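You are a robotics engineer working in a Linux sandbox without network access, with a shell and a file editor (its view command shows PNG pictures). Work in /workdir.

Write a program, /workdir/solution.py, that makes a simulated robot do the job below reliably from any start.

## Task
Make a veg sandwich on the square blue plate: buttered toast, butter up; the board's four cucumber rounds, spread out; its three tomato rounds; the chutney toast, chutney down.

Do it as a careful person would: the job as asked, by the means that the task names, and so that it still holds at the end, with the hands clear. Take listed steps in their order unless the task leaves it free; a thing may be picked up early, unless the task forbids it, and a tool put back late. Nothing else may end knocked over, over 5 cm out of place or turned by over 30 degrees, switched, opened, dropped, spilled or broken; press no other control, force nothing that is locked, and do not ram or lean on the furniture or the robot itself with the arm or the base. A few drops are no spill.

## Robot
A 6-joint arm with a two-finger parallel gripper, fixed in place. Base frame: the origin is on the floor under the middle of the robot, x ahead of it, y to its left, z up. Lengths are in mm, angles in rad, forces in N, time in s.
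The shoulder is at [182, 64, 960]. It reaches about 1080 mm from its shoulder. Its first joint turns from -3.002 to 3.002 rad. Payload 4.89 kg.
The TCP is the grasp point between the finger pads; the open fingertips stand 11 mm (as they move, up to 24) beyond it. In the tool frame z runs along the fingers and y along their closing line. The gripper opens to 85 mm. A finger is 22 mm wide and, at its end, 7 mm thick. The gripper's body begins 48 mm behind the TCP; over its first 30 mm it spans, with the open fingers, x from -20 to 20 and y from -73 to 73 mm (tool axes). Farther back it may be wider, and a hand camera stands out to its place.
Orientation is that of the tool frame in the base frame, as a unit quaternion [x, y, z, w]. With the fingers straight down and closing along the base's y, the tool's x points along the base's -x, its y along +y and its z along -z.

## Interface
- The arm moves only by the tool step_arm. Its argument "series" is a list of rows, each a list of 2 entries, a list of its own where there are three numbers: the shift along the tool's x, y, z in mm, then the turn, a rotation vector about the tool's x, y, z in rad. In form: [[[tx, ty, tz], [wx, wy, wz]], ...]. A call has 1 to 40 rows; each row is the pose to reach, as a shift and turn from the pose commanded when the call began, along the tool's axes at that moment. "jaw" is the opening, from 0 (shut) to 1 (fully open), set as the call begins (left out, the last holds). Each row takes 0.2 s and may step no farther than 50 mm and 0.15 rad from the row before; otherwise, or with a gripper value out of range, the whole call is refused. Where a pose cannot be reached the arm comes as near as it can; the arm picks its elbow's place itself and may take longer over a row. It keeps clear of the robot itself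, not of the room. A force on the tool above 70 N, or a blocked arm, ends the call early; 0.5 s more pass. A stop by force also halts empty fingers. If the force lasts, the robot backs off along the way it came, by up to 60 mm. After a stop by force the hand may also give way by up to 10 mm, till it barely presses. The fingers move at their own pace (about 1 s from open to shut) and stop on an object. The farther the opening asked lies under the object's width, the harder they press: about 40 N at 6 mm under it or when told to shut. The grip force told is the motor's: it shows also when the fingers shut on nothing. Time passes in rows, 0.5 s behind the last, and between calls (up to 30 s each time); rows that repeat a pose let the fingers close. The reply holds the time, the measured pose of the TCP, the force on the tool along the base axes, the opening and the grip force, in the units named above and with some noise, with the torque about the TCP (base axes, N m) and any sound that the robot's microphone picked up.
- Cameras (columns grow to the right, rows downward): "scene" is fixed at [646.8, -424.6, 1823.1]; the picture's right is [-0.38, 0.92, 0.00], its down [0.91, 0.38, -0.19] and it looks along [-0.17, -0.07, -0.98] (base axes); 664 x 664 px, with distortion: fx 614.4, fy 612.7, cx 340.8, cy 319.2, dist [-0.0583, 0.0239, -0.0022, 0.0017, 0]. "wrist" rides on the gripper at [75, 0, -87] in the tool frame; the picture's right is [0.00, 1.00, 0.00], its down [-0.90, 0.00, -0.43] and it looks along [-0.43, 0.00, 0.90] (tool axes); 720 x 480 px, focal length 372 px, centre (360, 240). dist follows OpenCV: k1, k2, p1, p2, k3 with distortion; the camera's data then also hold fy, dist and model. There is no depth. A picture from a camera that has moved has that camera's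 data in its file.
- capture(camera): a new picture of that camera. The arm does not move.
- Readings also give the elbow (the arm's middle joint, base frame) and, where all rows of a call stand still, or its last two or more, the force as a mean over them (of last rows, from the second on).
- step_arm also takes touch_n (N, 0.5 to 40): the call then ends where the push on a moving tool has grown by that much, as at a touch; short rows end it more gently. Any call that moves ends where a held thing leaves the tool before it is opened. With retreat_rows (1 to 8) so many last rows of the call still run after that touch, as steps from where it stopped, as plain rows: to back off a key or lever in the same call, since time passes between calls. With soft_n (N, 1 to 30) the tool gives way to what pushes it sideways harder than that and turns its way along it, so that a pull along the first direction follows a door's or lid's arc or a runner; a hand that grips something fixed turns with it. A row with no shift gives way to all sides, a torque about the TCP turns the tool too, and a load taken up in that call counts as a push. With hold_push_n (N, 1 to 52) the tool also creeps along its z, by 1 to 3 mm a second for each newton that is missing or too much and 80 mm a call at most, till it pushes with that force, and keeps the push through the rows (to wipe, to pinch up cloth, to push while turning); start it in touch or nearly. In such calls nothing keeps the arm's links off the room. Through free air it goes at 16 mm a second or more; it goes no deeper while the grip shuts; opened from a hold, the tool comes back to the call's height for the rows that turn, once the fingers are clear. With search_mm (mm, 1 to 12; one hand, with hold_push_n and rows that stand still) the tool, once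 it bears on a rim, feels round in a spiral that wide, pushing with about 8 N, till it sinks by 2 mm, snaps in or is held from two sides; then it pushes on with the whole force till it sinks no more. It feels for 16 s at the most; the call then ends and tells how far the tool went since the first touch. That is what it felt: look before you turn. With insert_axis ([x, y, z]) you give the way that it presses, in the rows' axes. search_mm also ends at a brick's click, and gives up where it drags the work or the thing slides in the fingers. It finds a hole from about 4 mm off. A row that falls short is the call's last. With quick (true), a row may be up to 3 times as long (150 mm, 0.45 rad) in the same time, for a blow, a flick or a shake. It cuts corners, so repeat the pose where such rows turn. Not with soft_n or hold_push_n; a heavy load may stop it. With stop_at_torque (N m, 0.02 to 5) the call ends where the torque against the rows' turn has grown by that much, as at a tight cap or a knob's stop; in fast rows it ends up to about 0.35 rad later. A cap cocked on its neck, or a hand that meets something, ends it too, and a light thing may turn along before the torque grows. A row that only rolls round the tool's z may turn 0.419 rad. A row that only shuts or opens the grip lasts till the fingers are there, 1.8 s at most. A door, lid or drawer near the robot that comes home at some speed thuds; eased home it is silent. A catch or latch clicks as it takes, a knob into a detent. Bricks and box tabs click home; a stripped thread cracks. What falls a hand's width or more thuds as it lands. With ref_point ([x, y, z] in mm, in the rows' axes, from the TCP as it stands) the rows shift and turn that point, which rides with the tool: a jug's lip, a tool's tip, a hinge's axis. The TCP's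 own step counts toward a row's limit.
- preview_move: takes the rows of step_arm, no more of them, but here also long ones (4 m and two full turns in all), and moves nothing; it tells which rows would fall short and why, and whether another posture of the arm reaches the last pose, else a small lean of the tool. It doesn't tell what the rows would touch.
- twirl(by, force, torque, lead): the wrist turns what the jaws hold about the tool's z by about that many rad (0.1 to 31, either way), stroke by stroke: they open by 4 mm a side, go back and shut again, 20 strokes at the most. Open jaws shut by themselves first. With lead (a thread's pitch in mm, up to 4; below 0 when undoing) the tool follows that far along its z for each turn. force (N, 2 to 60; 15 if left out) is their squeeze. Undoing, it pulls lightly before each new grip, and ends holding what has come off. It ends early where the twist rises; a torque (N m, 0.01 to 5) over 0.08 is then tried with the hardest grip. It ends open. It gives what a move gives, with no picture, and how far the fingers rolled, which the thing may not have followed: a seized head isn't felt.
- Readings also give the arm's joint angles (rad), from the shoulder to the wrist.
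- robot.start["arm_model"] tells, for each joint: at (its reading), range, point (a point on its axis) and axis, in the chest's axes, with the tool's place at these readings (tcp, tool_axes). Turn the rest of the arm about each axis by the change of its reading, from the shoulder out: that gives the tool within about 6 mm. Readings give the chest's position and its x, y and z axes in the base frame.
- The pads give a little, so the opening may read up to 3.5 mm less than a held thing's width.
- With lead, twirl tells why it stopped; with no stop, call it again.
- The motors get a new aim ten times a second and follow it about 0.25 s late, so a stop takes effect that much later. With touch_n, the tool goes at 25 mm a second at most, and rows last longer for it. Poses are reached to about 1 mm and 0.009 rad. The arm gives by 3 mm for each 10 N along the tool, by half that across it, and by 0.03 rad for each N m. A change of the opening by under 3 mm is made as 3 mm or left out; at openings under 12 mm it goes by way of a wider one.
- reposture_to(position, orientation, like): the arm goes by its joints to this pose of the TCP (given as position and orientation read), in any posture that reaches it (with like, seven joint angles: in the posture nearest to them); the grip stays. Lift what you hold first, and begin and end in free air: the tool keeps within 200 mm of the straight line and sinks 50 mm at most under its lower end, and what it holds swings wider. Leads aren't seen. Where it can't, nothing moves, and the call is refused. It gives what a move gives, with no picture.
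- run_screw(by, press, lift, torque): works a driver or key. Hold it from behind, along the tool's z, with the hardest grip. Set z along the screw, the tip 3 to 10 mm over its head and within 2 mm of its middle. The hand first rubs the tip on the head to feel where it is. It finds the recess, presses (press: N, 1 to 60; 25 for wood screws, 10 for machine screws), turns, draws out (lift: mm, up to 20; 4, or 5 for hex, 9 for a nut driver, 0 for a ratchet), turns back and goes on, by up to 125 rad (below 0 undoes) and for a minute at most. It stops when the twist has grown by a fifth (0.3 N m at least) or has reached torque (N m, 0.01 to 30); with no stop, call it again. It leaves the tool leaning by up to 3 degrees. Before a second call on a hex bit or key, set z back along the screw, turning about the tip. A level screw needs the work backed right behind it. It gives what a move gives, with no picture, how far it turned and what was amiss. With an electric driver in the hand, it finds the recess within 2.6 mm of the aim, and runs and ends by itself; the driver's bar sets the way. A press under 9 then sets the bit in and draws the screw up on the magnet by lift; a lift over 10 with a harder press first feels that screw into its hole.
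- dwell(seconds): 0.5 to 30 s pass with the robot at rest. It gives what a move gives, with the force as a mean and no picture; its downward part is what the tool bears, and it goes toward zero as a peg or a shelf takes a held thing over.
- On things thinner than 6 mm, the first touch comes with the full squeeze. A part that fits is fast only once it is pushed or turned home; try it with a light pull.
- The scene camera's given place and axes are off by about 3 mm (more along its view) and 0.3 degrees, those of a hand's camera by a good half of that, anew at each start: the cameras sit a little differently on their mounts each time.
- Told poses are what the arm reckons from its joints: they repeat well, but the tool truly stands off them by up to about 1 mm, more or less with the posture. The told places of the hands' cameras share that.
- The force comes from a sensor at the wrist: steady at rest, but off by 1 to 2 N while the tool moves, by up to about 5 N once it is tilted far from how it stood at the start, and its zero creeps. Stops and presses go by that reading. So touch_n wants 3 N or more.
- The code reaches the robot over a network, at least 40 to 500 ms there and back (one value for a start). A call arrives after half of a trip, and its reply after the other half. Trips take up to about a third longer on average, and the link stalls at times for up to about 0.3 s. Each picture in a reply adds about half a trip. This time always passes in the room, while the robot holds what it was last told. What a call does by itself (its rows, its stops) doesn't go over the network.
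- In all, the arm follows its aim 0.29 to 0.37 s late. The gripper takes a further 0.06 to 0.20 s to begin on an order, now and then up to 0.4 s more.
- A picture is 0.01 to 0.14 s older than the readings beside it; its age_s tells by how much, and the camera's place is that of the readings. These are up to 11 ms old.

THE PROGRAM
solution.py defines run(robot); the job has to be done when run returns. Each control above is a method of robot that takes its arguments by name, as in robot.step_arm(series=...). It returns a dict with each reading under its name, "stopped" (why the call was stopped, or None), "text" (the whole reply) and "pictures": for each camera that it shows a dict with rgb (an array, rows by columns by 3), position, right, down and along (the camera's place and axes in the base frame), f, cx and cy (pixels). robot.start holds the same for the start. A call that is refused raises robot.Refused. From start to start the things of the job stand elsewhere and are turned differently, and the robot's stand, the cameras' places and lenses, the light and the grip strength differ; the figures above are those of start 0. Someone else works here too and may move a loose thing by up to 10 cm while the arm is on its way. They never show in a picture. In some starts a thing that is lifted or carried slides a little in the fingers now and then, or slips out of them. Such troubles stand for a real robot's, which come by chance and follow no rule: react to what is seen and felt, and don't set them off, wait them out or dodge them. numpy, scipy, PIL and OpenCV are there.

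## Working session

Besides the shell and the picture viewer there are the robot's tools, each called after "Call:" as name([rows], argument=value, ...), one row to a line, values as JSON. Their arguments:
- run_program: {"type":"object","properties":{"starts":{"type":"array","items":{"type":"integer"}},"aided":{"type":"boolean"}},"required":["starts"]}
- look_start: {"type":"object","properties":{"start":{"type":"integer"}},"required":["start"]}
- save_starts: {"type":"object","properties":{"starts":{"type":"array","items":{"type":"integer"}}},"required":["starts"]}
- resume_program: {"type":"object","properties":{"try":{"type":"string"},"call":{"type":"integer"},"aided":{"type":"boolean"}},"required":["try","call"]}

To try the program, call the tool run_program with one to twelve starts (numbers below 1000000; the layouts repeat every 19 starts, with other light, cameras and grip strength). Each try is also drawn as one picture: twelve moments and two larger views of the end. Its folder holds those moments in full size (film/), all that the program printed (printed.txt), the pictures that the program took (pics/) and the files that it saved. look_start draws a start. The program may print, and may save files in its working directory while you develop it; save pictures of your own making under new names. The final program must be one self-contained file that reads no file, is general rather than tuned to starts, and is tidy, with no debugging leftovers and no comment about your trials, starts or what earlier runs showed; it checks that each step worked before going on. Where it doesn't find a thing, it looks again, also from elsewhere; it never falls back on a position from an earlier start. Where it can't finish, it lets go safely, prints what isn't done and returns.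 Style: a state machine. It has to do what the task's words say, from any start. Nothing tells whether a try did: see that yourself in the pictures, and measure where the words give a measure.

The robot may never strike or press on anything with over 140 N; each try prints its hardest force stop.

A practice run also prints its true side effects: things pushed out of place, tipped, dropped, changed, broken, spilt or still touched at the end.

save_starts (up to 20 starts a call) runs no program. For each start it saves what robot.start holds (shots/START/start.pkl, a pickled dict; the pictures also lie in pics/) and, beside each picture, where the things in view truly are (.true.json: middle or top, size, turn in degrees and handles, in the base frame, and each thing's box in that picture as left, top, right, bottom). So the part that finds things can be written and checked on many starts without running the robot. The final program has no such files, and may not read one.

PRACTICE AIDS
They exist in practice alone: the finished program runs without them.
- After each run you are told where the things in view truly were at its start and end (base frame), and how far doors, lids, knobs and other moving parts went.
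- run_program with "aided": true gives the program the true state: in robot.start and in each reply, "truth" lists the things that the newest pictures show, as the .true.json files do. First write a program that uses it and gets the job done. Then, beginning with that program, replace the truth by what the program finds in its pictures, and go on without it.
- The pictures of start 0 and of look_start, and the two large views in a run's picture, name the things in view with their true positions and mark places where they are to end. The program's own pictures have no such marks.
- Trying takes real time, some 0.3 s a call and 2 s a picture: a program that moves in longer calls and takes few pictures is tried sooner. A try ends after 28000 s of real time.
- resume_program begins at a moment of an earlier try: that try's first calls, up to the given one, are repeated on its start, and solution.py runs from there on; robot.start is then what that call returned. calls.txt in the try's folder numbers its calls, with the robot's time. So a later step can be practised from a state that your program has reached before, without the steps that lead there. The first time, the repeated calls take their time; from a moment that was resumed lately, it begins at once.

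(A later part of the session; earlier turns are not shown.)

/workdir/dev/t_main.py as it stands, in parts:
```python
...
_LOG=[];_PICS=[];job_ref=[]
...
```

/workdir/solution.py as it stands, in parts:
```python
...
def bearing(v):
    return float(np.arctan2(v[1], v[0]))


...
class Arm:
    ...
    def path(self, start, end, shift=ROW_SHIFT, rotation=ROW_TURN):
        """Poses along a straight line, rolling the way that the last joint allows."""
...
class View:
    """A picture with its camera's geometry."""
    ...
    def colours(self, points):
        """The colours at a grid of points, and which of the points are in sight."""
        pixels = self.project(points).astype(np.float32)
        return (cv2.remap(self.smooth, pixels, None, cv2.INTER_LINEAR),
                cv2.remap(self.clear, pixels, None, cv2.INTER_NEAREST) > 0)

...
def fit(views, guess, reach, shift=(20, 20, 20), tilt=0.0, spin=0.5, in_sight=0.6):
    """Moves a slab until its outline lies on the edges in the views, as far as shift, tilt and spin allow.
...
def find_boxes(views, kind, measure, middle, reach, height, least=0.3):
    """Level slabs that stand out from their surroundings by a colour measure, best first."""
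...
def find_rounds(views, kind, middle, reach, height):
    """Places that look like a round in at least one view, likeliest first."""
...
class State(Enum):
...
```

Call:
run_program(starts=[212,213,214,215,216,217,218,228,229,232,241,242], aided=false)

```text
start 212: the program ran to its end; ended at 664 s after 548 calls; force stops 0; side effects: none; picture: runs/033_start212/film.png
truly, at the start (base frame, mm): buttered toast middle [118.0, -464.0, 816.0], turned 176.0 degrees; cucumber round middle [729.0, -430.0, 775.0], turned -128.0 degrees; cucumber round middle [542.0, -550.0, 775.0], turned 63.0 degrees; cucumber round middle [537.0, -431.0, 775.0], turned 10.0 degrees; cucumber round middle [446.0, -458.0, 774.0], turned 171.0 degrees; tomato round middle [642.0, -534.0, 776.0], turned 163.0 degrees; tomato round middle [418.0, -545.0, 764.0], turned 170.0 degrees; tomato round middle [736.0, -574.0, 776.0], turned 88.0 degrees; chutney toast middle [114.0, -520.0, 816.0], turned 176.0 degrees; square blue plate middle [296.0, -468.0, 764.0], turned 2.0 degrees
truly, at the end (base frame, mm): buttered toast middle [297.0, -464.0, 771.0], turned -89.0 degrees; chutney toast middle [297.0, -461.0, 799.0], turned 91.0 degrees; square blue plate middle [296.0, -468.0, 764.0], turned 2.0 degrees; toast rack middle [116.0, -492.0, 784.0], turned 176.0 degrees; bread slice middle [232.0, -738.0, 786.0]; bread slice middle [230.0, -741.0, 773.0]; steel chutney spoon middle [79.0, -738.0, 766.0], turned 84.0 degrees; plate of spare bread middle [230.0, -740.0, 769.0], turned 40.0 degrees; block of soft butter middle [439.0, -715.0, 777.0]; steel butter dish middle [440.0, -715.0, 767.0], turned 0.0 degrees

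start 213: the program ran to its end; ended at 156 s after 125 calls; force stops 0; side effects: none; picture: runs/033_start213/film.png
truly, at the start (base frame, mm): buttered toast middle [230.0, -463.0, 816.0], turned 179.0 degrees; cucumber round middle [886.0, -371.0, 763.0], turned 71.0 degrees; cucumber round middle [705.0, -530.0, 775.0], turned 68.0 degrees; cucumber round middle [517.0, -556.0, 763.0], turned -54.0 degrees; cucumber round middle [440.0, -396.0, 764.0], turned -133.0 degrees; tomato round middle [836.0, -558.0, 776.0], turned -75.0 degrees; tomato round middle [705.0, -368.0, 764.0], turned 127.0 degrees; tomato round middle [547.0, -472.0, 775.0], turned -42.0 degrees; chutney toast middle [229.0, -519.0, 816.0], turned 179.0 degrees; square blue plate middle [409.0, -467.0, 769.0], turned 86.0 degrees; toast rack middle [230.0, -491.0, 784.0], turned 179.0 degrees; steel chutney spoon middle [179.0, -738.0, 766.0], turned 84.0 degrees
truly, at the end (base frame, mm): buttered toast middle [230.0, -463.0, 816.0], turned 179.0 degrees; cucumber round middle [886.0, -371.0, 763.0], turned 71.0 degrees; cucumber round middle [705.0, -530.0, 775.0], turned 68.0 degrees; cucumber round middle [517.0, -556.0, 763.0], turned -54.0 degrees; cucumber round middle [424.0, -427.0, 764.0], turned -127.0 degrees; tomato round middle [836.0, -558.0, 776.0], turned -75.0 degrees; tomato round middle [705.0, -368.0, 764.0], turned 127.0 degrees; tomato round middle [547.0, -472.0, 775.0], turned -42.0 degrees; chutney toast middle [229.0, -519.0, 816.0], turned 179.0 degrees; square blue plate middle [387.0, -518.0, 768.0], turned 87.0 degrees; sugar pot middle [945.0, -440.0, 781.0], turned -180.0 degrees; pale wooden board middle [695.0, -495.0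, 766.0], turned 180.0 degrees; brass bowl middle [923.0, -550.0, 780.0], turned 180.0 degrees; brass tumbler middle [1036.0, -440.0, 797.0], turned -180.0 degrees; steel bowl of green chutney middle [700.0, -672.0, 782.0], turned 0.0 degrees; small steel dip bowl middle [950.0, -662.0, 778.0], turned 0.0 degrees
Not done: 1 x buttered toast, 4 x cucumber round, 3 x tomato round, 1 x chutney toast. The last trouble: the plate rests on something, and there is no room to draw it off.

start 214: the program ran to its end; ended at 620 s after 512 calls; force stops 0; side effects: none; picture: runs/033_start214/film.png
truly, at the start (base frame, mm): buttered toast middle [285.0, -417.0, 816.0], turned 177.0 degrees; cucumber round middle [590.0, -386.0, 763.0], turned -15.0 degrees; cucumber round middle [612.0, -563.0, 775.0], turned -85.0 degrees; cucumber round middle [505.0, -404.0, 768.0], turned 120.0 degrees; cucumber round middle [720.0, -565.0, 775.0], turned 60.0 degrees; tomato round middle [686.0, -461.0, 776.0], turned 74.0 degrees; tomato round middle [774.0, -375.0, 764.0], turned -64.0 degrees; tomato round middle [542.0, -563.0, 773.0], turned 130.0 degrees; chutney toast middle [282.0, -473.0, 816.0], turned 177.0 degrees; square blue plate middle [431.0, -501.0, 764.0], turned -179.0 degrees; pale wooden board middle [695.0, -495.0, 766.0], turned -180.0 degrees; toast rack middle [283.0, -445.0, 784.0], turned 177.0 degrees
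truly, at the end (base frame, mm): buttered toast middle [430.0, -499.0, 771.0], turned 1.0 degrees; chutney toast middle [429.0, -497.0, 799.0], turned -178.0 degrees; square blue plate middle [431.0, -501.0, 764.0], turned -179.0 degrees; block of soft butter middle [539.0, -715.0, 777.0]; steel butter dish middle [540.0, -715.0, 767.0], turned 0.0 degrees; toast rack middle [283.0, -445.0, 784.0], turned 177.0 degrees; bread slice middle [332.0, -738.0, 786.0]; bread slice middle [330.0, -741.0, 773.0]; pale wooden board middle [695.0, -495.0, 766.0], turned -180.0 degrees; plate of spare bread middle [330.0, -740.0, 769.0], turned 40.0 degrees; steel bowl of green chutney middle [700.0, -672.0, 782.0], turned 0.0 degrees; steel chutney spoon middle [179.0, -738.0, 766.0], turned 84.0 degrees

start 215: the program ran to its end; ended at 643 s after 541 calls; force stops 0; side effects: none; picture: runs/033_start215/film.png
truly, at the start (base frame, mm): buttered toast middle [220.0, -507.0, 816.0], turned 175.0 degrees; cucumber round middle [559.0, -621.0, 775.0], turned -178.0 degrees; cucumber round middle [483.0, -631.0, 772.0], turned -25.0 degrees; cucumber round middle [477.0, -509.0, 774.0], turned -109.0 degrees; cucumber round middle [261.0, -430.0, 763.0], turned 115.0 degrees; tomato round middle [776.0, -624.0, 774.0], turned 78.0 degrees; tomato round middle [543.0, -557.0, 776.0], turned 52.0 degrees; tomato round middle [439.0, -436.0, 764.0], turned -88.0 degrees; chutney toast middle [215.0, -563.0, 816.0], turned 175.0 degrees; square blue plate middle [390.0, -555.0, 764.0], turned -180.0 degrees; steel chutney spoon middle [129.0, -788.0, 766.0], turned 84.0 degrees; boiled potato slice middle [42.0, -1014.0, 767.0], turned 123.0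 degrees; boiled potato slice middle [102.0, -998.0, 767.0], turned 83.0 degrees; boiled potato slice middle [111.0, -1004.0, 774.0], turned 75.0 degrees; onion slice middle [96.0, -1060.0, 768.0], turned 37.0 degrees; steel plate of onion and potato middle [90.0, -1060.0, 769.0], turned 0.0 degrees
truly, at the end (base frame, mm): buttered toast middle [388.0, -555.0, 771.0], turned 1.0 degrees; chutney toast middle [390.0, -554.0, 799.0], turned -179.0 degrees; square blue plate middle [390.0, -555.0, 764.0], turned 180.0 degrees; toast rack middle [218.0, -535.0, 784.0], turned 175.0 degrees; bread slice middle [282.0, -788.0, 786.0]; bread slice middle [280.0, -791.0, 773.0]; plate of spare bread middle [280.0, -790.0, 769.0], turned 40.0 degrees; block of soft butter middle [489.0, -765.0, 777.0]; steel butter dish middle [490.0, -765.0, 767.0], turned 0.0 degrees; steel chutney spoon middle [129.0, -788.0, 766.0], turned 84.0 degrees; pale wooden board middle [637.0, -542.0, 766.0], turned -179.0 degrees; steel bowl of green chutney middle [650.0, -722.0, 782.0], turned 0.0 degrees

start 216: the program ran to its end; ended at 744 s after 484 calls; force stops 0; side effects: none; picture: runs/033_start216/film.png
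truly, at the start (base frame, mm): buttered toast middle [125.0, -581.0, 816.0], turned -177.0 degrees; cucumber round middle [724.0, -591.0, 763.0], turned -175.0 degrees; cucumber round middle [383.0, -536.0, 763.0], turned -67.0 degrees; cucumber round middle [564.0, -708.0, 775.0], turned 44.0 degrees; cucumber round middle [500.0, -572.0, 775.0], turned -160.0 degrees; tomato round middle [594.0, -533.0, 764.0], turned 74.0 degrees; tomato round middle [375.0, -721.0, 770.0], turned -110.0 degrees; tomato round middle [650.0, -694.0, 776.0], turned 142.0 degrees; chutney toast middle [128.0, -637.0, 816.0], turned -177.0 degrees; square blue plate middle [290.0, -655.0, 764.0], turned 180.0 degrees
truly, at the end (base frame, mm): buttered toast middle [288.0, -655.0, 771.0], turned 0.0 degrees; chutney toast middle [288.0, -653.0, 799.0], turned 90.0 degrees; square blue plate middle [290.0, -655.0, 764.0], turned 180.0 degrees; toast rack middle [127.0, -609.0, 784.0], turned -177.0 degrees; bread slice middle [182.0, -888.0, 786.0]; bread slice middle [180.0, -891.0, 773.0]; plate of spare bread middle [180.0, -890.0, 769.0], turned 40.0 degrees; steel chutney spoon middle [29.0, -888.0, 766.0], turned 84.0 degrees; block of soft butter middle [389.0, -865.0, 777.0]; steel butter dish middle [390.0, -865.0, 767.0], turned 0.0 degrees; pale wooden board middle [545.0, -645.0, 766.0], turned -180.0 degrees

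start 217: the program ran to its end; ended at 746 s after 531 calls; force stops 0; side effects: none; picture: runs/033_start217/film.png
truly, at the start (base frame, mm): buttered toast middle [316.0, -424.0, 816.0], turned 174.0 degrees; cucumber round middle [892.0, -432.0, 775.0], turned 89.0 degrees; cucumber round middle [551.0, -411.0, 768.0], turned 80.0 degrees; cucumber round middle [436.0, -375.0, 763.0], turned 154.0 degrees; cucumber round middle [686.0, -450.0, 775.0], turned 20.0 degrees; tomato round middle [778.0, -455.0, 776.0], turned 113.0 degrees; tomato round middle [856.0, -568.0, 776.0], turned 73.0 degrees; tomato round middle [697.0, -384.0, 764.0], turned -85.0 degrees; chutney toast middle [310.0, -480.0, 816.0], turned 174.0 degrees; square blue plate middle [500.0, -504.0, 764.0], turned -179.0 degrees; toast rack middle [313.0, -452.0, 784.0], turned 174.0 degrees
truly, at the end (base frame, mm): buttered toast middle [498.0, -503.0, 771.0], turned 1.0 degrees; chutney toast middle [497.0, -503.0, 799.0], turned -180.0 degrees; square blue plate middle [500.0, -504.0, 764.0], turned -179.0 degrees; block of soft butter middle [589.0, -715.0, 777.0]; steel butter dish middle [590.0, -715.0, 767.0], turned 0.0 degrees; pale wooden board middle [745.0, -495.0, 766.0], turned -180.0 degrees; bread slice middle [382.0, -738.0, 786.0]; bread slice middle [380.0, -741.0, 773.0]; steel bowl of green chutney middle [750.0, -672.0, 782.0], turned 0.0 degrees; plate of spare bread middle [380.0, -740.0, 769.0], turned 40.0 degrees; toast rack middle [313.0, -452.0, 784.0], turned 174.0 degrees; steel chutney spoon middle [229.0, -738.0, 766.0], turned 84.0 degrees

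start 218: the program ran to its end; ended at 620 s after 513 calls; force stops 0; side effects: none; picture: runs/033_start218/film.png
truly, at the start (base frame, mm): buttered toast middle [196.0, -531.0, 816.0], turned 180.0 degrees; cucumber round middle [762.0, -480.0, 775.0], turned -120.0 degrees; cucumber round middle [659.0, -559.0, 775.0], turned 11.0 degrees; cucumber round middle [455.0, -630.0, 763.0], turned 125.0 degrees; cucumber round middle [579.0, -425.0, 763.0], turned 18.0 degrees; tomato round middle [749.0, -615.0, 776.0], turned 43.0 degrees; tomato round middle [643.0, -630.0, 774.0], turned 59.0 degrees; tomato round middle [562.0, -555.0, 776.0], turned -117.0 degrees; chutney toast middle [195.0, -587.0, 816.0], turned 180.0 degrees; square blue plate middle [386.0, -533.0, 764.0], turned -118.0 degrees; toast rack middle [195.0, -559.0, 784.0], turned 180.0 degrees; steel chutney spoon middle [129.0, -788.0, 766.0], turned 84.0 degrees
truly, at the end (base frame, mm): buttered toast middle [384.0, -535.0, 771.0], turned 62.0 degrees; chutney toast middle [381.0, -534.0, 799.0], turned -118.0 degrees; square blue plate middle [386.0, -533.0, 764.0], turned -118.0 degrees; pale wooden board middle [645.0, -545.0, 766.0], turned -180.0 degrees; toast rack middle [195.0, -559.0, 784.0], turned 180.0 degrees; block of soft butter middle [489.0, -765.0, 777.0]; steel butter dish middle [490.0, -765.0, 767.0], turned 0.0 degrees; steel bowl of green chutney middle [650.0, -722.0, 782.0], turned 0.0 degrees; bread slice middle [282.0, -788.0, 786.0]; bread slice middle [280.0, -791.0, 773.0]; plate of spare bread middle [280.0, -790.0, 769.0], turned 40.0 degrees

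start 228: the program ran to its end; ended at 709 s after 502 calls; force stops 0; side effects: none; picture: runs/033_start228/film.png
truly, at the start (base frame, mm): buttered toast middle [231.0, -554.0, 816.0], turned -174.0 degrees; cucumber round middle [874.0, -503.0, 763.0], turned 37.0 degrees; cucumber round middle [570.0, -659.0, 775.0], turned 8.0 degrees; cucumber round middle [590.0, -513.0, 775.0], turned -154.0 degrees; cucumber round middle [535.0, -586.0, 774.0], turned 45.0 degrees; tomato round middle [835.0, -681.0, 773.0], turned -154.0 degrees; tomato round middle [695.0, -632.0, 776.0], turned -84.0 degrees; tomato round middle [505.0, -504.0, 769.0], turned 113.0 degrees; chutney toast middle [236.0, -610.0, 816.0], turned -174.0 degrees; square blue plate middle [444.0, -601.0, 764.0], turned -174.0 degrees; toast rack middle [233.0, -582.0, 784.0], turned -174.0 degrees; steel chutney spoon middle [179.0, -838.0, 766.0], turned 84.0 degrees
truly, at the end (base frame, mm): buttered toast middle [445.0, -602.0, 771.0], turned 5.0 degrees; chutney toast middle [447.0, -600.0, 799.0], turned -176.0 degrees; square blue plate middle [444.0, -601.0, 764.0], turned -174.0 degrees; block of soft butter middle [539.0, -815.0, 777.0]; steel butter dish middle [540.0, -815.0, 767.0], turned 0.0 degrees; pale wooden board middle [695.0, -595.0, 766.0], turned -180.0 degrees; bread slice middle [332.0, -838.0, 786.0]; steel bowl of green chutney middle [700.0, -772.0, 782.0], turned 0.0 degrees; bread slice middle [330.0, -841.0, 773.0]; plate of spare bread middle [330.0, -840.0, 769.0], turned 40.0 degrees; toast rack middle [233.0, -582.0, 784.0], turned -174.0 degrees; steel chutney spoon middle [179.0, -838.0, 766.0], turned 84.0 degrees

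start 229: the program ran to its end; ended at 708 s after 539 calls; force stops 0; side effects: none; picture: runs/033_start229/film.png
truly, at the start (base frame, mm): buttered toast middle [333.0, -634.0, 816.0], turned -178.0 degrees; cucumber round middle [772.0, -556.0, 775.0], turned -111.0 degrees; cucumber round middle [592.0, -663.0, 774.0], turned 89.0 degrees; cucumber round middle [511.0, -555.0, 769.0], turned -122.0 degrees; cucumber round middle [620.0, -547.0, 773.0], turned 96.0 degrees; tomato round middle [823.0, -721.0, 774.0], turned 20.0 degrees; tomato round middle [753.0, -672.0, 776.0], turned -85.0 degrees; tomato round middle [686.0, -635.0, 776.0], turned 175.0 degrees; chutney toast middle [335.0, -690.0, 816.0], turned -178.0 degrees; square blue plate middle [499.0, -641.0, 764.0], turned 179.0 degrees; toast rack middle [334.0, -662.0, 784.0], turned -178.0 degrees
truly, at the end (base frame, mm): buttered toast middle [498.0, -641.0, 771.0], turned -1.0 degrees; chutney toast middle [501.0, -642.0, 799.0], turned -180.0 degrees; square blue plate middle [499.0, -641.0, 764.0], turned 179.0 degrees; toast rack middle [334.0, -662.0, 784.0], turned -178.0 degrees; bread slice middle [382.0, -888.0, 786.0]; bread slice middle [380.0, -891.0, 773.0]; plate of spare bread middle [380.0, -890.0, 769.0], turned 40.0 degrees; block of soft butter middle [589.0, -865.0, 777.0]; steel butter dish middle [590.0, -865.0, 767.0], turned 0.0 degrees; steel chutney spoon middle [229.0, -888.0, 766.0], turned 84.0 degrees; pale wooden board middle [754.0, -635.0, 766.0], turned 179.0 degrees; steel bowl of green chutney middle [750.0, -822.0, 782.0], turned 0.0 degrees

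start 232: the program ran to its end; ended at 731 s after 546 calls; force stops 0; side effects: none; picture: runs/033_start232/film.png
truly, at the start (base frame, mm): buttered toast middle [230.0, -463.0, 816.0], turned 179.0 degrees; cucumber round middle [886.0, -371.0, 763.0], turned 71.0 degrees; cucumber round middle [705.0, -530.0, 775.0], turned 68.0 degrees; cucumber round middle [517.0, -556.0, 763.0], turned -54.0 degrees; cucumber round middle [440.0, -396.0, 764.0], turned -133.0 degrees; tomato round middle [836.0, -558.0, 776.0], turned -75.0 degrees; tomato round middle [705.0, -368.0, 764.0], turned 127.0 degrees; tomato round middle [547.0, -472.0, 775.0], turned -42.0 degrees; chutney toast middle [229.0, -519.0, 816.0], turned 179.0 degrees; square blue plate middle [409.0, -467.0, 769.0], turned 86.0 degrees; toast rack middle [230.0, -491.0, 784.0], turned 179.0 degrees; steel chutney spoon middle [179.0, -738.0, 766.0], turned 84.0 degrees; bread slice middle [332.0, -738.0, 786.0]; bread slice middle [330.0, -741.0, 773.0]; plate of spare bread middle [330.0, -740.0, 769.0], turned 40.0 degrees
truly, at the end (base frame, mm): buttered toast middle [408.0, -500.0, 771.0], turned -4.0 degrees; chutney toast middle [409.0, -501.0, 799.0], turned 176.0 degrees; square blue plate middle [406.0, -501.0, 764.0], turned 86.0 degrees; toast rack middle [230.0, -491.0, 784.0], turned 179.0 degrees; bread slice middle [332.0, -738.0, 786.0]; bread slice middle [330.0, -741.0, 773.0]; plate of spare bread middle [330.0, -740.0, 769.0], turned 40.0 degrees; steel chutney spoon middle [179.0, -738.0, 766.0], turned 84.0 degrees; block of soft butter middle [539.0, -715.0, 777.0]; steel butter dish middle [540.0, -715.0, 767.0], turned 0.0 degrees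; pale wooden board middle [695.0, -495.0, 766.0], turned -180.0 degrees

start 241: the program ran to its end; ended at 559 s after 473 calls; force stops 0; side effects: none; picture: runs/033_start241/film.png
truly, at the start (base frame, mm): buttered toast middle [636.0, 508.0, 816.0], turned 9.0 degrees; cucumber round middle [42.0, 467.0, 775.0], turned 162.0 degrees; cucumber round middle [245.0, 589.0, 775.0], turned -156.0 degrees; cucumber round middle [220.0, 515.0, 775.0], turned -110.0 degrees; cucumber round middle [338.0, 462.0, 763.0], turned 12.0 degrees; tomato round middle [108.0, 551.0, 776.0], turned 153.0 degrees; tomato round middle [8.0, 618.0, 775.0], turned -83.0 degrees; tomato round middle [241.0, 432.0, 764.0], turned -5.0 degrees; chutney toast middle [627.0, 563.0, 816.0], turned 9.0 degrees; square blue plate middle [430.0, 547.0, 764.0], turned 3.0 degrees; pale wooden board middle [155.0, 545.0, 766.0], turned 0.0 degrees; steel bowl of green chutney middle [150.0, 722.0, 782.0], turned 180.0 degrees; block of soft butter middle [311.0, 765.0, 777.0]; steel butter dish middle [310.0, 765.0, 767.0], turned -180.0 degrees
truly, at the end (base frame, mm): chutney toast middle [433.0, 548.0, 799.0], turned 4.0 degrees; square blue plate middle [430.0, 547.0, 764.0], turned 3.0 degrees; pale wooden board middle [155.0, 545.0, 766.0], turned 0.0 degrees; block of soft butter middle [311.0, 765.0, 777.0]; steel butter dish middle [310.0, 765.0, 767.0], turned -180.0 degrees; steel bowl of green chutney middle [150.0, 722.0, 782.0], turned 180.0 degrees; bread slice middle [518.0, 788.0, 786.0]; bread slice middle [520.0, 791.0, 773.0]; plate of spare bread middle [520.0, 790.0, 769.0], turned -140.0 degrees; toast rack middle [631.0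, 536.0, 784.0], turned 9.0 degrees; steel chutney spoon middle [671.0, 788.0, 766.0], turned -96.0 degrees; brass bowl middle [-73.0, 600.0, 780.0], turned 0.0 degrees

start 242: the program ran to its end; ended at 738 s after 523 calls; force stops 0; side effects: none; picture: runs/033_start242/film.png
truly, at the start (base frame, mm): buttered toast middle [282.0, -482.0, 816.0], turned 177.0 degrees; cucumber round middle [694.0, -452.0, 771.0], turned -134.0 degrees; cucumber round middle [846.0, -493.0, 773.0], turned 27.0 degrees; cucumber round middle [465.0, -453.0, 764.0], turned -34.0 degrees; cucumber round middle [559.0, -602.0, 775.0], turned 13.0 degrees; tomato round middle [808.0, -610.0, 776.0], turned 115.0 degrees; tomato round middle [573.0, -485.0, 776.0], turned -110.0 degrees; tomato round middle [658.0, -573.0, 776.0], turned -87.0 degrees; chutney toast middle [280.0, -538.0, 816.0], turned 177.0 degrees; square blue plate middle [454.0, -511.0, 769.0], turned -97.0 degrees
truly, at the end (base frame, mm): buttered toast middle [451.0, -555.0, 771.0], turned -6.0 degrees; chutney toast middle [450.0, -555.0, 799.0], turned 174.0 degrees; square blue plate middle [450.0, -555.0, 764.0], turned -96.0 degrees; block of soft butter middle [539.0, -765.0, 777.0]; steel butter dish middle [540.0, -765.0, 767.0], turned 0.0 degrees; pale wooden board middle [695.0, -545.0, 766.0], turned -180.0 degrees; bread slice middle [332.0, -788.0, 786.0]; toast rack middle [281.0, -510.0, 784.0], turned 177.0 degrees; steel bowl of green chutney middle [700.0, -722.0, 782.0], turned 0.0 degrees; bread slice middle [330.0, -791.0, 773.0]; plate of spare bread middle [330.0, -790.0, 769.0], turned 40.0 degrees; steel chutney spoon middle [179.0, -788.0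, 766.0], turned 84.0 degrees
```

```bash
cd /workdir; cut -d' ' -f1,2,4 runs/033_start213/calls.txt | tr '\n' ';'; echo; ls runs/033_start213/pics/*.png | xargs -n1 basename | tr '\n' ' '; sed -n 746,847p solution.py; sed -n 972,1003p solution.py
```

```text
1 0.1 preview_move;2 0.3 preview_move;3 0.5 capture;4 0.9 preview_move;5 3.6 step_arm;6 3.8 capture;7 5.8 step_arm;8 6.0 capture;9 6.4 capture;10 7.0 preview_move;11 8.8 step_arm;12 9.0 capture;13 11.4 step_arm;14 11.6 capture;15 12.3 preview_move;16 15.4 step_arm;17 15.6 capture;18 17.4 step_arm;19 17.6 capture;20 19.0 preview_move;21 21.0 step_arm;22 21.2 capture;23 23.0 step_arm;24 23.2 capture;25 25.3 step_arm;26 27.6 step_arm;27 28.6 step_arm;28 30.2 step_arm;29 31.2 step_arm;30 32.5 step_arm;31 32.8 preview_move;32 38.1 step_arm;33 38.3 capture;34 40.2 step_arm;35 40.4 capture;36 40.8 preview_move;37 44.6 step_arm;38 46.4 step_arm;39 47.5 step_arm;40 53.3 step_arm;41 54.5 step_arm;42 55.8 step_arm;43 56.1 preview_move;44 58.0 step_arm;45 58.2 capture;46 60.3 step_arm;47 60.5 capture;48 60.9 capture;49 61.6 preview_move;50 64.1 step_arm;51 64.3 capture;52 66.5 step_arm;53 66.7 capture;54 67.7 preview_move;55 71.6 step_arm;56 73.2 step_arm;57 74.2 step_arm;58 75.7 step_arm;59 76.9 step_arm;60 78.2 step_arm;61 78.5 preview_move;62 82.0 step_arm;63 82.2 capture;64 84.2 step_arm;65 84.4 capture;66 84.8 capture;67 85.4 preview_move;68 87.7 step_arm;69 87.9 capture;70 90.1 step_arm;71 90.3 capture;72 92.2 step_arm;73 93.4 step_arm;74 93.7 preview_move;75 93.9 preview_move;76 96.4 step_arm;77 96.6 capture;78 98.6 step_arm;79 98.8 capture;80 99.2 capture;81 99.9 preview_move;82 102.1 step_arm;83 102.3 capture;84 104.5 step_arm;85 104.7 capture;86 106.7 step_arm;87 107.9 step_arm;88 108.2 preview_move;89 111.8 step_arm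;90 112.0 capture;91 114.0 step_arm;92 114.2 capture;93 114.6 capture;94 115.4 preview_move;95 118.5 step_arm;96 118.7 capture;97 120.9 step_arm;98 121.1 capture;99 123.1 step_arm;100 124.3 step_arm;101 124.8 preview_move;102 127.3 step_arm;103 127.5 capture;104 129.6 step_arm;105 129.8 capture;106 130.2 capture;107 130.9 preview_move;108 132.9 step_arm;109 133.2 capture;110 135.4 step_arm;111 135.6 capture;112 137.6 step_arm;113 138.8 step_arm;114 139.1 preview_move;115 144.7 step_arm;116 144.8 capture;117 147.1 step_arm;118 147.2 capture;119 147.7 capture;120 148.3 preview_move;121 151.1 step_arm;122 151.3 capture;123 153.7 step_arm;124 153.9 capture;125 155.9 step_arm;
000_scene.png 000_wrist.png 003_scene.png 006_wrist.png 009_wrist.png 010_scene.png 013_wrist.png 016_wrist.png 019_wrist.png 022_wrist.png 025_wrist.png 028_wrist.png 039_wrist.png 041_wrist.png 053_wrist.png 056_wrist.png 057_scene.png 060_wrist.png 063_wrist.png 076_wrist.png 078_wrist.png 079_scene.png 082_wrist.png 085_wrist.png 092_wrist.png 094_wrist.png 095_scene.png 098_wrist.png 101_wrist.png 107_wrist.png 109_wrist.png 110_scene.png 113_wrist.png 116_wrist.png 122_wrist.png 124_wrist.png 125_scene.png 128_wrist.png 130_wrist.png 136_wrist.png 139_wrist.png 140_scene.png 143_wrist.png 145_wrist.png PLATE_RIM, PLATE_DEPTH = 7.0, 4.0
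CRUST_HEIGHT = 109.0
CLUTTER_HEIGHT = 50.0
HOUSING = 62.0


class Relief:
    """The height of whatever stands at each spot, widened by a margin."""

    def __init__(self, chart, height, margin):
        steps = np.arange(-int(margin / chart.cell), int(margin / chart.cell) + 1) * chart.cell
        disc = np.hypot(*np.meshgrid(steps, steps)) <= margin
        self.chart, self.height = chart, cv2.dilate(height.astype(np.float32), disc.astype(np.uint8))

    def at(self, points):
        return self.height[self.chart.index(points)]

    def clearance(self, p, R, points):
        """How high the lowest of the tool's points stays over it, for each pose."""
        world = p[..., None, :] + points @ np.swapaxes(R, -1, -2)
        return np.min(world[..., 2] - self.at(world), axis=-1)


class Room:
    """The table and what is known to stand on it."""

    def __init__(self, plate):
        self.plate, self.table = plate, plate.lowest
        self.board = self.rack = self.clutter = None
        self.toasts, self.loose, self.stack = [], [], []

    def things(self):
        return [slab for slab in (self.plate, self.board, self.rack, *self.toasts, *self.loose, *self.stack) if slab]

    def map_clutter(self, views):
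        """Notes where something unknown hides the table top."""
        chart = Chart(self.board.top, 600, 4.0)
        wood, seen = chart.paint(views, self.table, table_brown)
        bare = ndimage.binary_opening(ndimage.binary_closing(wood > 0.3, iterations=2), iterations=2)
        if not bare.any():
            return
        top = np.zeros(bare.shape, np.uint8)
        cv2.fillConvexPoly(top, cv2.convexHull(np.argwhere(bare)[:, ::-1].astype(np.int32)), 1)
        top = ndimage.binary_erosion(top, iterations=3)
        covered = ndimage.binary_fill_holes(top & (seen > 0) & ~bare & ~self.near_known(chart))
        self.clutter = chart, ndimage.binary_opening(covered, iterations=2) & ~self.near_known(chart)

    def near_known(self, chart):
        return np.any([slab.outside(chart.points + UP * slab.top[2]) < (45 if slab is self.rack else 12)
                       for slab in self.things()], axis=0)

    def on_toast(self, piece, margin=0.0):
        return bool(self.stack) and self.stack[0].outside(piece.top) < -margin

    def heights(self, chart, without=()):
        height = np.full(chart.points.shape[:2], float(self.table))
        if self.clutter:
            known, covered = self.clutter
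            height += CLUTTER_HEIGHT * covered[known.index(chart.points)]
        for slab in self.things():
            if all(slab is not other for other in without):
                face = (slab.top - chart.points) @ slab.normal / slab.normal[2]
                outside = slab.outside(chart.points + face[..., None] * UP)
                if slab.kind is PLATE:
                    face = face - PLATE_DEPTH * (outside < -PLATE_RIM)
                height = np.where(outside < slab.kind.thick * np.tan(slab.tilt), np.maximum(height, face), height)
        return height

    def relief(self, middle, reach, cell, margin, without=()):
        chart = Chart(middle, reach, cell)
        return Relief(chart, self.heights(chart, without), margin)

    def rough_relief(self):
        return self.relief(self.plate.top, 800, 6.0, 24.0)

    def laying_reliefs(self):
        return self.relief(self.plate.top, 420, 2.0, 6.0), self.rough_relief()

    def rested(self, piece):
        """A round as seen, let down onto what is under it."""
        face = np.vstack([outline(piece.kind)[0] * share for share in (1, 0.75, 0.5, 0.25)])
        under = piece.top - piece.normal * piece.kind.thick + face @ piece.R[:, :2].T
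        gap = np.min(under[:, 2] - self.relief(piece.top, 30, 1.0, 0.0, self.loose).at(under))
        return replace(piece, top=piece.top - UP * gap * (abs(gap) < 3.5))

    def place_rack(self):
        """Notes the rack under the toasts; under a lone toast that has moved it may reach out to either side."""
        top = level(np.mean([crust.top for crust in self.toasts], axis=0)) + UP * (self.table + RACK.thick)
        if len(self.toasts) > 1:
            self.rack = Slab(RACK, top, self.toasts[0].R)
        elif not self.rack or self.rack.outside(top) > -15:
            self.rack = Slab(replace(RACK, width=RACK.width + 56), top, self.toasts[0].R)

    def move_plate(self, plate):
        """Notes the plate's new place; what lies on it has gone along."""
        old, plate = self.plate, replace(plate, top=plate.top + UP * (self.table - plate.lowest))
        spin = yawed(wrap(bearing(plate.R[:, 0]) - bearing(old.R[:, 0]), np.pi / 2))
        self.plate = Slab(PLATE, plate.top, axes_from(plate.normal, spin @ old.R[:, 1]))
        for slab in self.stack:
            slab.top, slab.R = plate.top + spin @ (slab.top - old.top), spin @ slab.R


RIM_GAP = 20.0


def plan_drag(arm, room, allowed):
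    """Tool poses that draw a plate off what it rests on: at its high rim, lifted, drawn away, and set down."""
    plate, half = room.plate, PLATE.length / 2
    out = max((sign * plate.R[:, axis] for axis in (0, 1) for sign in (-1, 1)), key=lambda way: way[2])
    hinge = plate.top - out * half - plate.normal * PLATE.thick
    p = plate.top + out * (half - PLATE_RIM / 2) + plate.normal * (tip_reach(PLATE_RIM) - PLATE_DEPTH + 0.5)
    R = min((axes_from(-plate.normal, out * sign) for sign in (-1, 1)), key=lambda R: abs(arm.kin.roll(p, R)))

    def tipped(angle, shift):
        tip = turn(np.cross(out, UP), angle)
        return hinge + shift + tip @ (p - hinge), tip @ R

    needed = PLATE.length - CUCUMBER.thick / np.tan(plate.tilt) + 10
    under = [piece for piece in room.loose if plate.outside(piece.top) < 5]
    others = room.relief(plate.top, 170, 2.0, 3.0, [plate, *under, *room.stack])
    edge = plate.top + outline(PLATE)[0] @ plate.R[:, :2].T
    for askew in (0, -0.25, 0.25, -0.5, 0.5):
        shift = heading(bearing(-out) + askew) * min(max(needed, 25) / np.cos(askew), allowed)
        poses = [(p, R), tipped(0.03, 0), tipped(0.03, shift), tipped(-plate.tilt, shift)]
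        if allowed > 5 and others.at(edge + shift).max() < room.table + 1 and arm.allows(poses):
            return poses
    raise Trouble("the plate rests on something, and there is no room to draw it off")


GRIP_DEPTH = 20.0
TOAST_GAP, TOAST_RELEASE = 12.0, 40.0
LEAST_CLEARANCE = -3.0  # The reliefs are widened by a margin, which the hand may graze.
```

View /workdir/runs/033_start213/film.png

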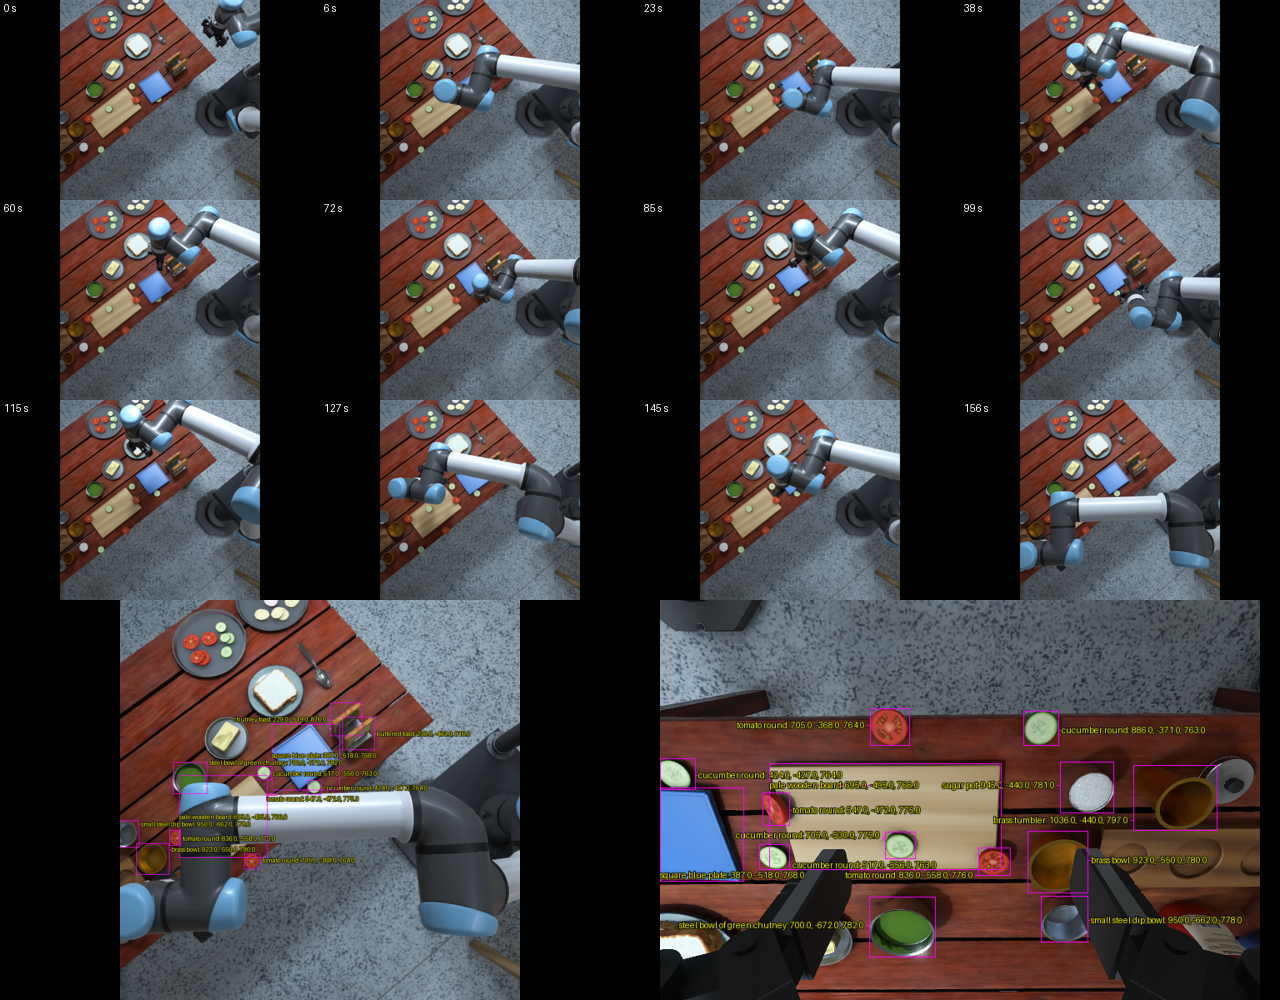

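```bash
cd /workdir && cat > /tmp/trace2.py <<'EOF'
import sys, glob, os, json, cv2, numpy as np
sys.path.insert(0,'/workdir')
import solution as S
def load(p):
    m=json.load(open(p[:-4]+'.json')); m['rgb']=cv2.imread(p)[...,::-1].copy(); return S.View(m)
d=sys.argv[1]; tiles=[]
for pair in sys.argv[2:]:
    vs=[load(f'runs/{d}/pics/{int(n):03d}_wrist.png') for n in pair.split(',')]
    mid=np.array([400.,-490,773])
    g=S.find_boxes(vs,S.PLATE,S.plate_blue,mid,150,773.)[0]
    f=S.fit(vs,S.fit(vs,g,20.,(30,30,30)),6.,tilt=0.1)
    c=S.find_rounds(vs,S.CUCUMBER,np.array([432.,-405,767]),50,767.)
    print(pair,'plate',np.round(f.top,1),'tilt',round(f.tilt,3),'yaw',round(np.degrees(S.bearing(f.R[:,0])),1),round(f.score,2),'cuc',[np.round(x.top[:2]) for x in c[:1]])
    g=np.linspace(-130,130,300); X,Y=np.meshgrid(410+g,-480-g)
    t=vs[0].colours(np.stack([X,Y,np.full_like(X,770)],-1))[0].astype('u1')[...,::-1].copy()
    cv2.putText(t,pair,(2,14),0,0.5,(0,255,255),1); tiles.append(t)
cv2.imwrite('/tmp/tr.png',np.hstack(tiles))
EOF
python /tmp/trace2.py 033_start213 6,9 25,28 39,41 53,56 76,78
```

```text
6,9 plate [ 409.3 -467.1  773.8] tilt 0.054 yaw 86.2 1.0 cuc [array([ 442., -385.])]
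25,28 plate [ 409.2 -467.   773.9] tilt 0.053 yaw 86.2 1.0 cuc [array([ 440., -385.])]
39,41 plate [ 408.9 -466.9  773.5] tilt 0.053 yaw 86.2 1.0 cuc []
53,56 plate [ 409.1 -466.8  773.6] tilt 0.051 yaw 86.5 1.0 cuc [array([ 442., -387.])]
76,78 plate [ 387.2 -519.3  773.2] tilt 0.045 yaw -2.8 1.0 cuc [array([ 424., -425.])]
```

View /tmp/tr.png

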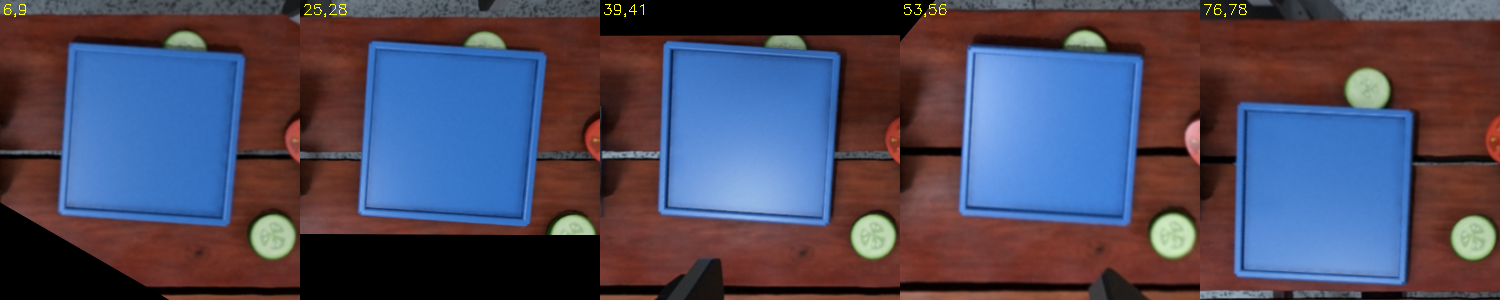

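```bash
cd /workdir && for d in 033_start213 033_start232 033_start242 032_start204; do echo $d; awk '{d=$2-p; p=$2; if (NR>=31 && NR<=64) printf "%s:%s(%.1f) ", $1, substr($4,1,4), d}' runs/$d/calls.txt; echo; done; cat dev/build.sh; sed -n 1,200p dev/t_main.py; ls runs | awk -F_ '{print $1}' | uniq -c | tail -8; grep -l "FREE_PLATE" runs/*/log.txt
```

```text
033_start213
31:prev(0.3) 32:step(5.3) 33:capt(0.2) 34:step(1.9) 35:capt(0.2) 36:prev(0.4) 37:step(3.8) 38:step(1.8) 39:step(1.1) 40:step(5.8) 41:step(1.2) 42:step(1.3) 43:prev(0.3) 44:step(1.9) 45:capt(0.2) 46:step(2.1) 47:capt(0.2) 48:capt(0.4) 49:prev(0.7) 50:step(2.5) 51:capt(0.2) 52:step(2.2) 53:capt(0.2) 54:prev(1.0) 55:step(3.9) 56:step(1.6) 57:step(1.0) 58:step(1.5) 59:step(1.2) 60:step(1.3) 61:prev(0.3) 62:step(3.5) 63:capt(0.2) 64:step(2.0) 
033_start232
31:prev(0.3) 32:step(5.4) 33:capt(0.3) 34:step(2.0) 35:capt(0.3) 36:prev(0.6) 37:step(3.7) 38:step(1.9) 39:step(1.1) 40:step(1.7) 41:step(3.1) 42:step(2.3) 43:step(1.4) 44:step(1.3) 45:prev(0.4) 46:step(2.0) 47:capt(0.3) 48:step(2.1) 49:capt(0.3) 50:capt(0.5) 51:prev(0.8) 52:step(3.3) 53:capt(0.3) 54:step(2.3) 55:capt(0.3) 56:prev(1.1) 57:step(4.0) 58:capt(0.3) 59:step(2.3) 60:capt(0.3) 61:prev(0.8) 62:prev(0.3) 63:step(5.8) 64:capt(0.2) 
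033_start242
31:prev(0.4) 32:step(5.4) 33:capt(0.3) 34:step(2.0) 35:capt(0.3) 36:prev(0.6) 37:step(3.8) 38:step(2.1) 39:step(1.2) 40:step(1.5) 41:step(3.7) 42:step(2.4) 43:step(1.5) 44:step(1.4) 45:prev(0.3) 46:step(2.0) 47:capt(0.4) 48:step(2.2) 49:capt(0.3) 50:capt(0.6) 51:prev(0.9) 52:step(3.4) 53:capt(0.4) 54:step(2.4) 55:capt(0.4) 56:prev(1.3) 57:step(3.8) 58:capt(0.4) 59:step(2.5) 60:capt(0.3) 61:prev(1.0) 62:prev(0.3) 63:step(5.9) 64:capt(0.3) 
032_start204
31:prev(0.3) 32:step(5.4) 33:capt(0.3) 34:step(1.9) 35:capt(0.2) 36:prev(0.5) 37:step(3.8) 38:step(2.1) 39:step(1.1) 40:step(2.2) 41:step(3.5) 42:step(2.4) 43:step(1.3) 44:step(1.3) 45:prev(0.3) 46:step(2.1) 47:capt(0.2) 48:step(2.1) 49:capt(0.2) 50:capt(0.5) 51:prev(0.7) 52:step(3.4) 53:capt(0.3) 54:step(2.3) 55:capt(0.2) 56:prev(1.2) 57:step(3.8) 58:capt(0.2) 59:step(2.3) 60:capt(0.2) 61:prev(0.9) 62:prev(0.2) 63:step(5.8) 64:capt(0.3) 
#!/bin/bash
# usage: build.sh [test file]   (without a test file: all parts)
cd /workdir
python3 - "$@" <<'PY'
import sys,glob
parts=sorted(glob.glob('dev/p[0-9]_*.py'))
if len(sys.argv)>1:
    keep=sys.argv[2] if len(sys.argv)>2 else '123456789'
    parts=[p for p in parts if p[5] in keep]+[sys.argv[1]]
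text='\n\n\n'.join(open(p).read().strip('\n') for p in parts)+'\n'
if len(sys.argv)==1:
    text=text.replace("\n    def note(self, **what):\n        pass\n","")
    text=''.join(l for l in text.splitlines(True) if not l.strip().startswith('self.note('))
open('solution.py','w').write(text)
PY
python3 -c "import ast;ast.parse(open('/workdir/solution.py').read())" && wc -l solution.py
import pickle,time as _time
_LOG=[];_PICS=[];job_ref=[]
def _fmt(v):
    if isinstance(v,Slab): return f'{v.kind.name[:5]}{np.round(v.middle,1).tolist()} t{np.degrees(v.tilt):.0f} y{np.degrees(bearing(v.R[:,0])):.0f} s{v.score:.2f}'
    if isinstance(v,View): return ''
    if isinstance(v,np.ndarray): return str(np.round(v.astype(float),2).tolist())
    if isinstance(v,dict): return '{'+' '.join(f'{k}={_fmt(x)}' for k,x in v.items())+'}'
    if isinstance(v,(list,tuple)): return '['+', '.join(map(_fmt,v))+']'
    if isinstance(v,(float,np.floating)): return f'{v:.2f}'
    return str(v)
class _Spy:
    def __init__(s,robot): s.r=robot; s.start=robot.start; s.Refused=robot.Refused; s.n=0; s.last=robot.start; s.truth=None; s.trace=None; s.prev=85; s.t=0; s.state=''; s.seen={}
    def __getattr__(s,name):
        def call(**k):
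            rep=getattr(s.r,name)(**k); s.n+=1
            if name=='capture':
                s.truth=rep.get('truth')
                for t in s.truth or []:
                    if 'centre' in t:
                        key=t['name']; c=np.array(t['centre'],float); olds=s.seen.setdefault(key,[]); old=min(olds,key=lambda o:np.linalg.norm(c-o),default=None); new=old is None or np.linalg.norm(c-old)>6
                        if new: olds.append(c)
                        if new and old is not None and len(_PICS)>8 and not (job_ref[0].hold and np.linalg.norm(c-s.last['position'])<70) and not job_ref[0].unchecked: _LOG.append(f'      ~ moved {key} {np.round(c-old).tolist()}')
                _PICS.append(dict(tag=s.state,cam=k['camera'],pic={**rep['pictures'][k['camera']],'rgb':cv2.imencode('.jpg',np.asarray(rep['pictures'][k['camera']]['rgb']),[cv2.IMWRITE_JPEG_QUALITY,96,cv2.IMWRITE_JPEG_SAMPLING_FACTOR,cv2.IMWRITE_JPEG_SAMPLING_FACTOR_444])[1]},cam_err=job_ref[0].arm.camera_error.copy(),truth=s.truth,p=np.array(s.last['position']),R=Rotation.from_quat(s.last['orientation']).as_matrix(),gap=s.last['finger_gap'],n=s.n))
            elif name=='preview_move':
                if 'would fall short' in rep: _LOG.append('      preview '+rep['text'][rep['text'].index('('):][:70])
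            elif 'position' in rep:
                if 'out of reach' in rep['text']: _LOG.append(f'      #{s.n} '+[l for l in rep['text'].splitlines() if 'out of reach' in l][0][45:200])
                s.last=rep
                if s.trace is not None:
                    if name=='dwell': s.trace+=f",{rep['grip_force']}"
                    elif k.get('jaw',1)*85<s.prev: s.trace+=f" {k['jaw']*85:.2f}:{rep['finger_gap']}{'T' if rep['time_s']-s.t>1.45 else ''}{'!' if rep['stopped'] else ''}/{rep['grip_force']}"
                s.t=rep['time_s']
                if 'jaw' in k: s.prev=k['jaw']*85
                if rep['stopped']: _LOG.append(f'      #{s.n} stopped: {rep["stopped"][:70]} F={rep["ft_force"]} p={rep["position"]}')
                if rep['grip_force']>7: _LOG.append(f'      #{s.n} GRIP {rep["grip_force"]} gap {rep["finger_gap"]}')
                if rep.get('sound') or 'thud' in rep['text']: _LOG.append(f'      #{s.n} SOUND {rep["text"][-200:]}')
            return rep
        return call
def run(robot,prepare=None):
    spy=_Spy(robot); job=Sandwich(spy); job_ref.append(job)
    def note(**k):
        o='    '+' '.join(f'{a}={_fmt(v)}' for a,v in k.items() if not isinstance(v,View))
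        for v in k.values():
            if isinstance(v,Slab) and spy.truth and v.top[2]>500:
                T=[t for t in spy.truth if v.kind.name.replace('top crust','toast').replace('plate','blue plate') in t['name'] and 'tilt' in t]
                c=v.middle-UP*52.5*(v.kind is CRUST)
                if T:
                    t=min(T,key=lambda t:np.linalg.norm(t['centre']-c)); o+=f'  <err {np.round(c-t["centre"],1).tolist()} t{t["tilt"]:.0f} y{t["yaw"]:.0f}>'
        _LOG.append(o)
    job.note=note
    pinch=job.arm.pinch
    def traced(*a):
        spy.trace=''; r=pinch(*a); _LOG.append(f'    pinch {r} '+' '.join(w.split('/')[0]+'/%.1f'%np.mean([float(x) for x in w.split('/')[1].split(',')]) for w in spy.trace.split()[-7:])); spy.trace=None; return r
    job.arm.pinch=traced
    for st in State:
        name=st.name.lower()
        if hasattr(job,name):
            def wrapped(f=getattr(job,name),name=name):
                spy.state=name
                if name!='choose': _LOG.append(f'#{spy.n} {name} (pic {len(_PICS)})')
                try: r=f()
                except Exception as e:
                    _LOG.append(f'  !! TROUBLE {e}'); raise
                if name=='survey':
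                    m=job.room; note(table=m.table,plate=m.plate); note(board=m.board); note(toasts=m.toasts); note(loose=[f'{x.kind.name[0]}{np.round(x.top[:2]).astype(int).tolist()}{x.score:.2f}' for x in m.loose])
                return r
            setattr(job,name,wrapped)
    if prepare: prepare(job,spy)
    try: job.run()
    finally:
        open('log.txt','w').write('\n'.join(_LOG)+'\n'); pickle.dump(_PICS,open('data.pkl','wb'))
        print('troubles:',[l[13:] for l in _LOG if '!! TROUBLE' in l])
      6 026
     12 027
     12 028
      8 029
      8 030
     12 031
     12 032
     12 033
```

```bash
cd /workdir && cp -r dev dev_bak_ctx6 && cp solution.py dev_bak_ctx6/solution_run033.py && cat > dev/t_plate_tail.py <<'EOF'


_run_all=run
def run(robot):
    def prepare(job,spy):
        job.take_toast=lambda: State.END
        job.troubles.append('dev stop'); job.troubles.clear()
        read=job.arm.read
        def logged(rep):
            read(rep)
            if spy.state in('free_plate','recover'): _LOG.append(f"      #{spy.n} t{rep['time_s']} p{rep['position']} gap{rep['finger_gap']} grip{rep['grip_force']} F{rep['ft_force']} asked{job.arm.asked:.1f} stop={rep['stopped']}")
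            if spy.state=='free_plate' and rep['time_s']-getattr(spy,'tt',1e9)>4.5: _LOG.append('        TEXT '+rep['text'][:600].replace('\n',' | '))
            spy.tt=rep['time_s']
        job.arm.read=logged
    try: _run_all(robot,prepare)
    except IndexError: pass
EOF
cat dev/t_main.py dev/t_plate_tail.py > dev/t_plate.py && dev/build.sh dev/t_plate.py
```

```text
1717 solution.py
```

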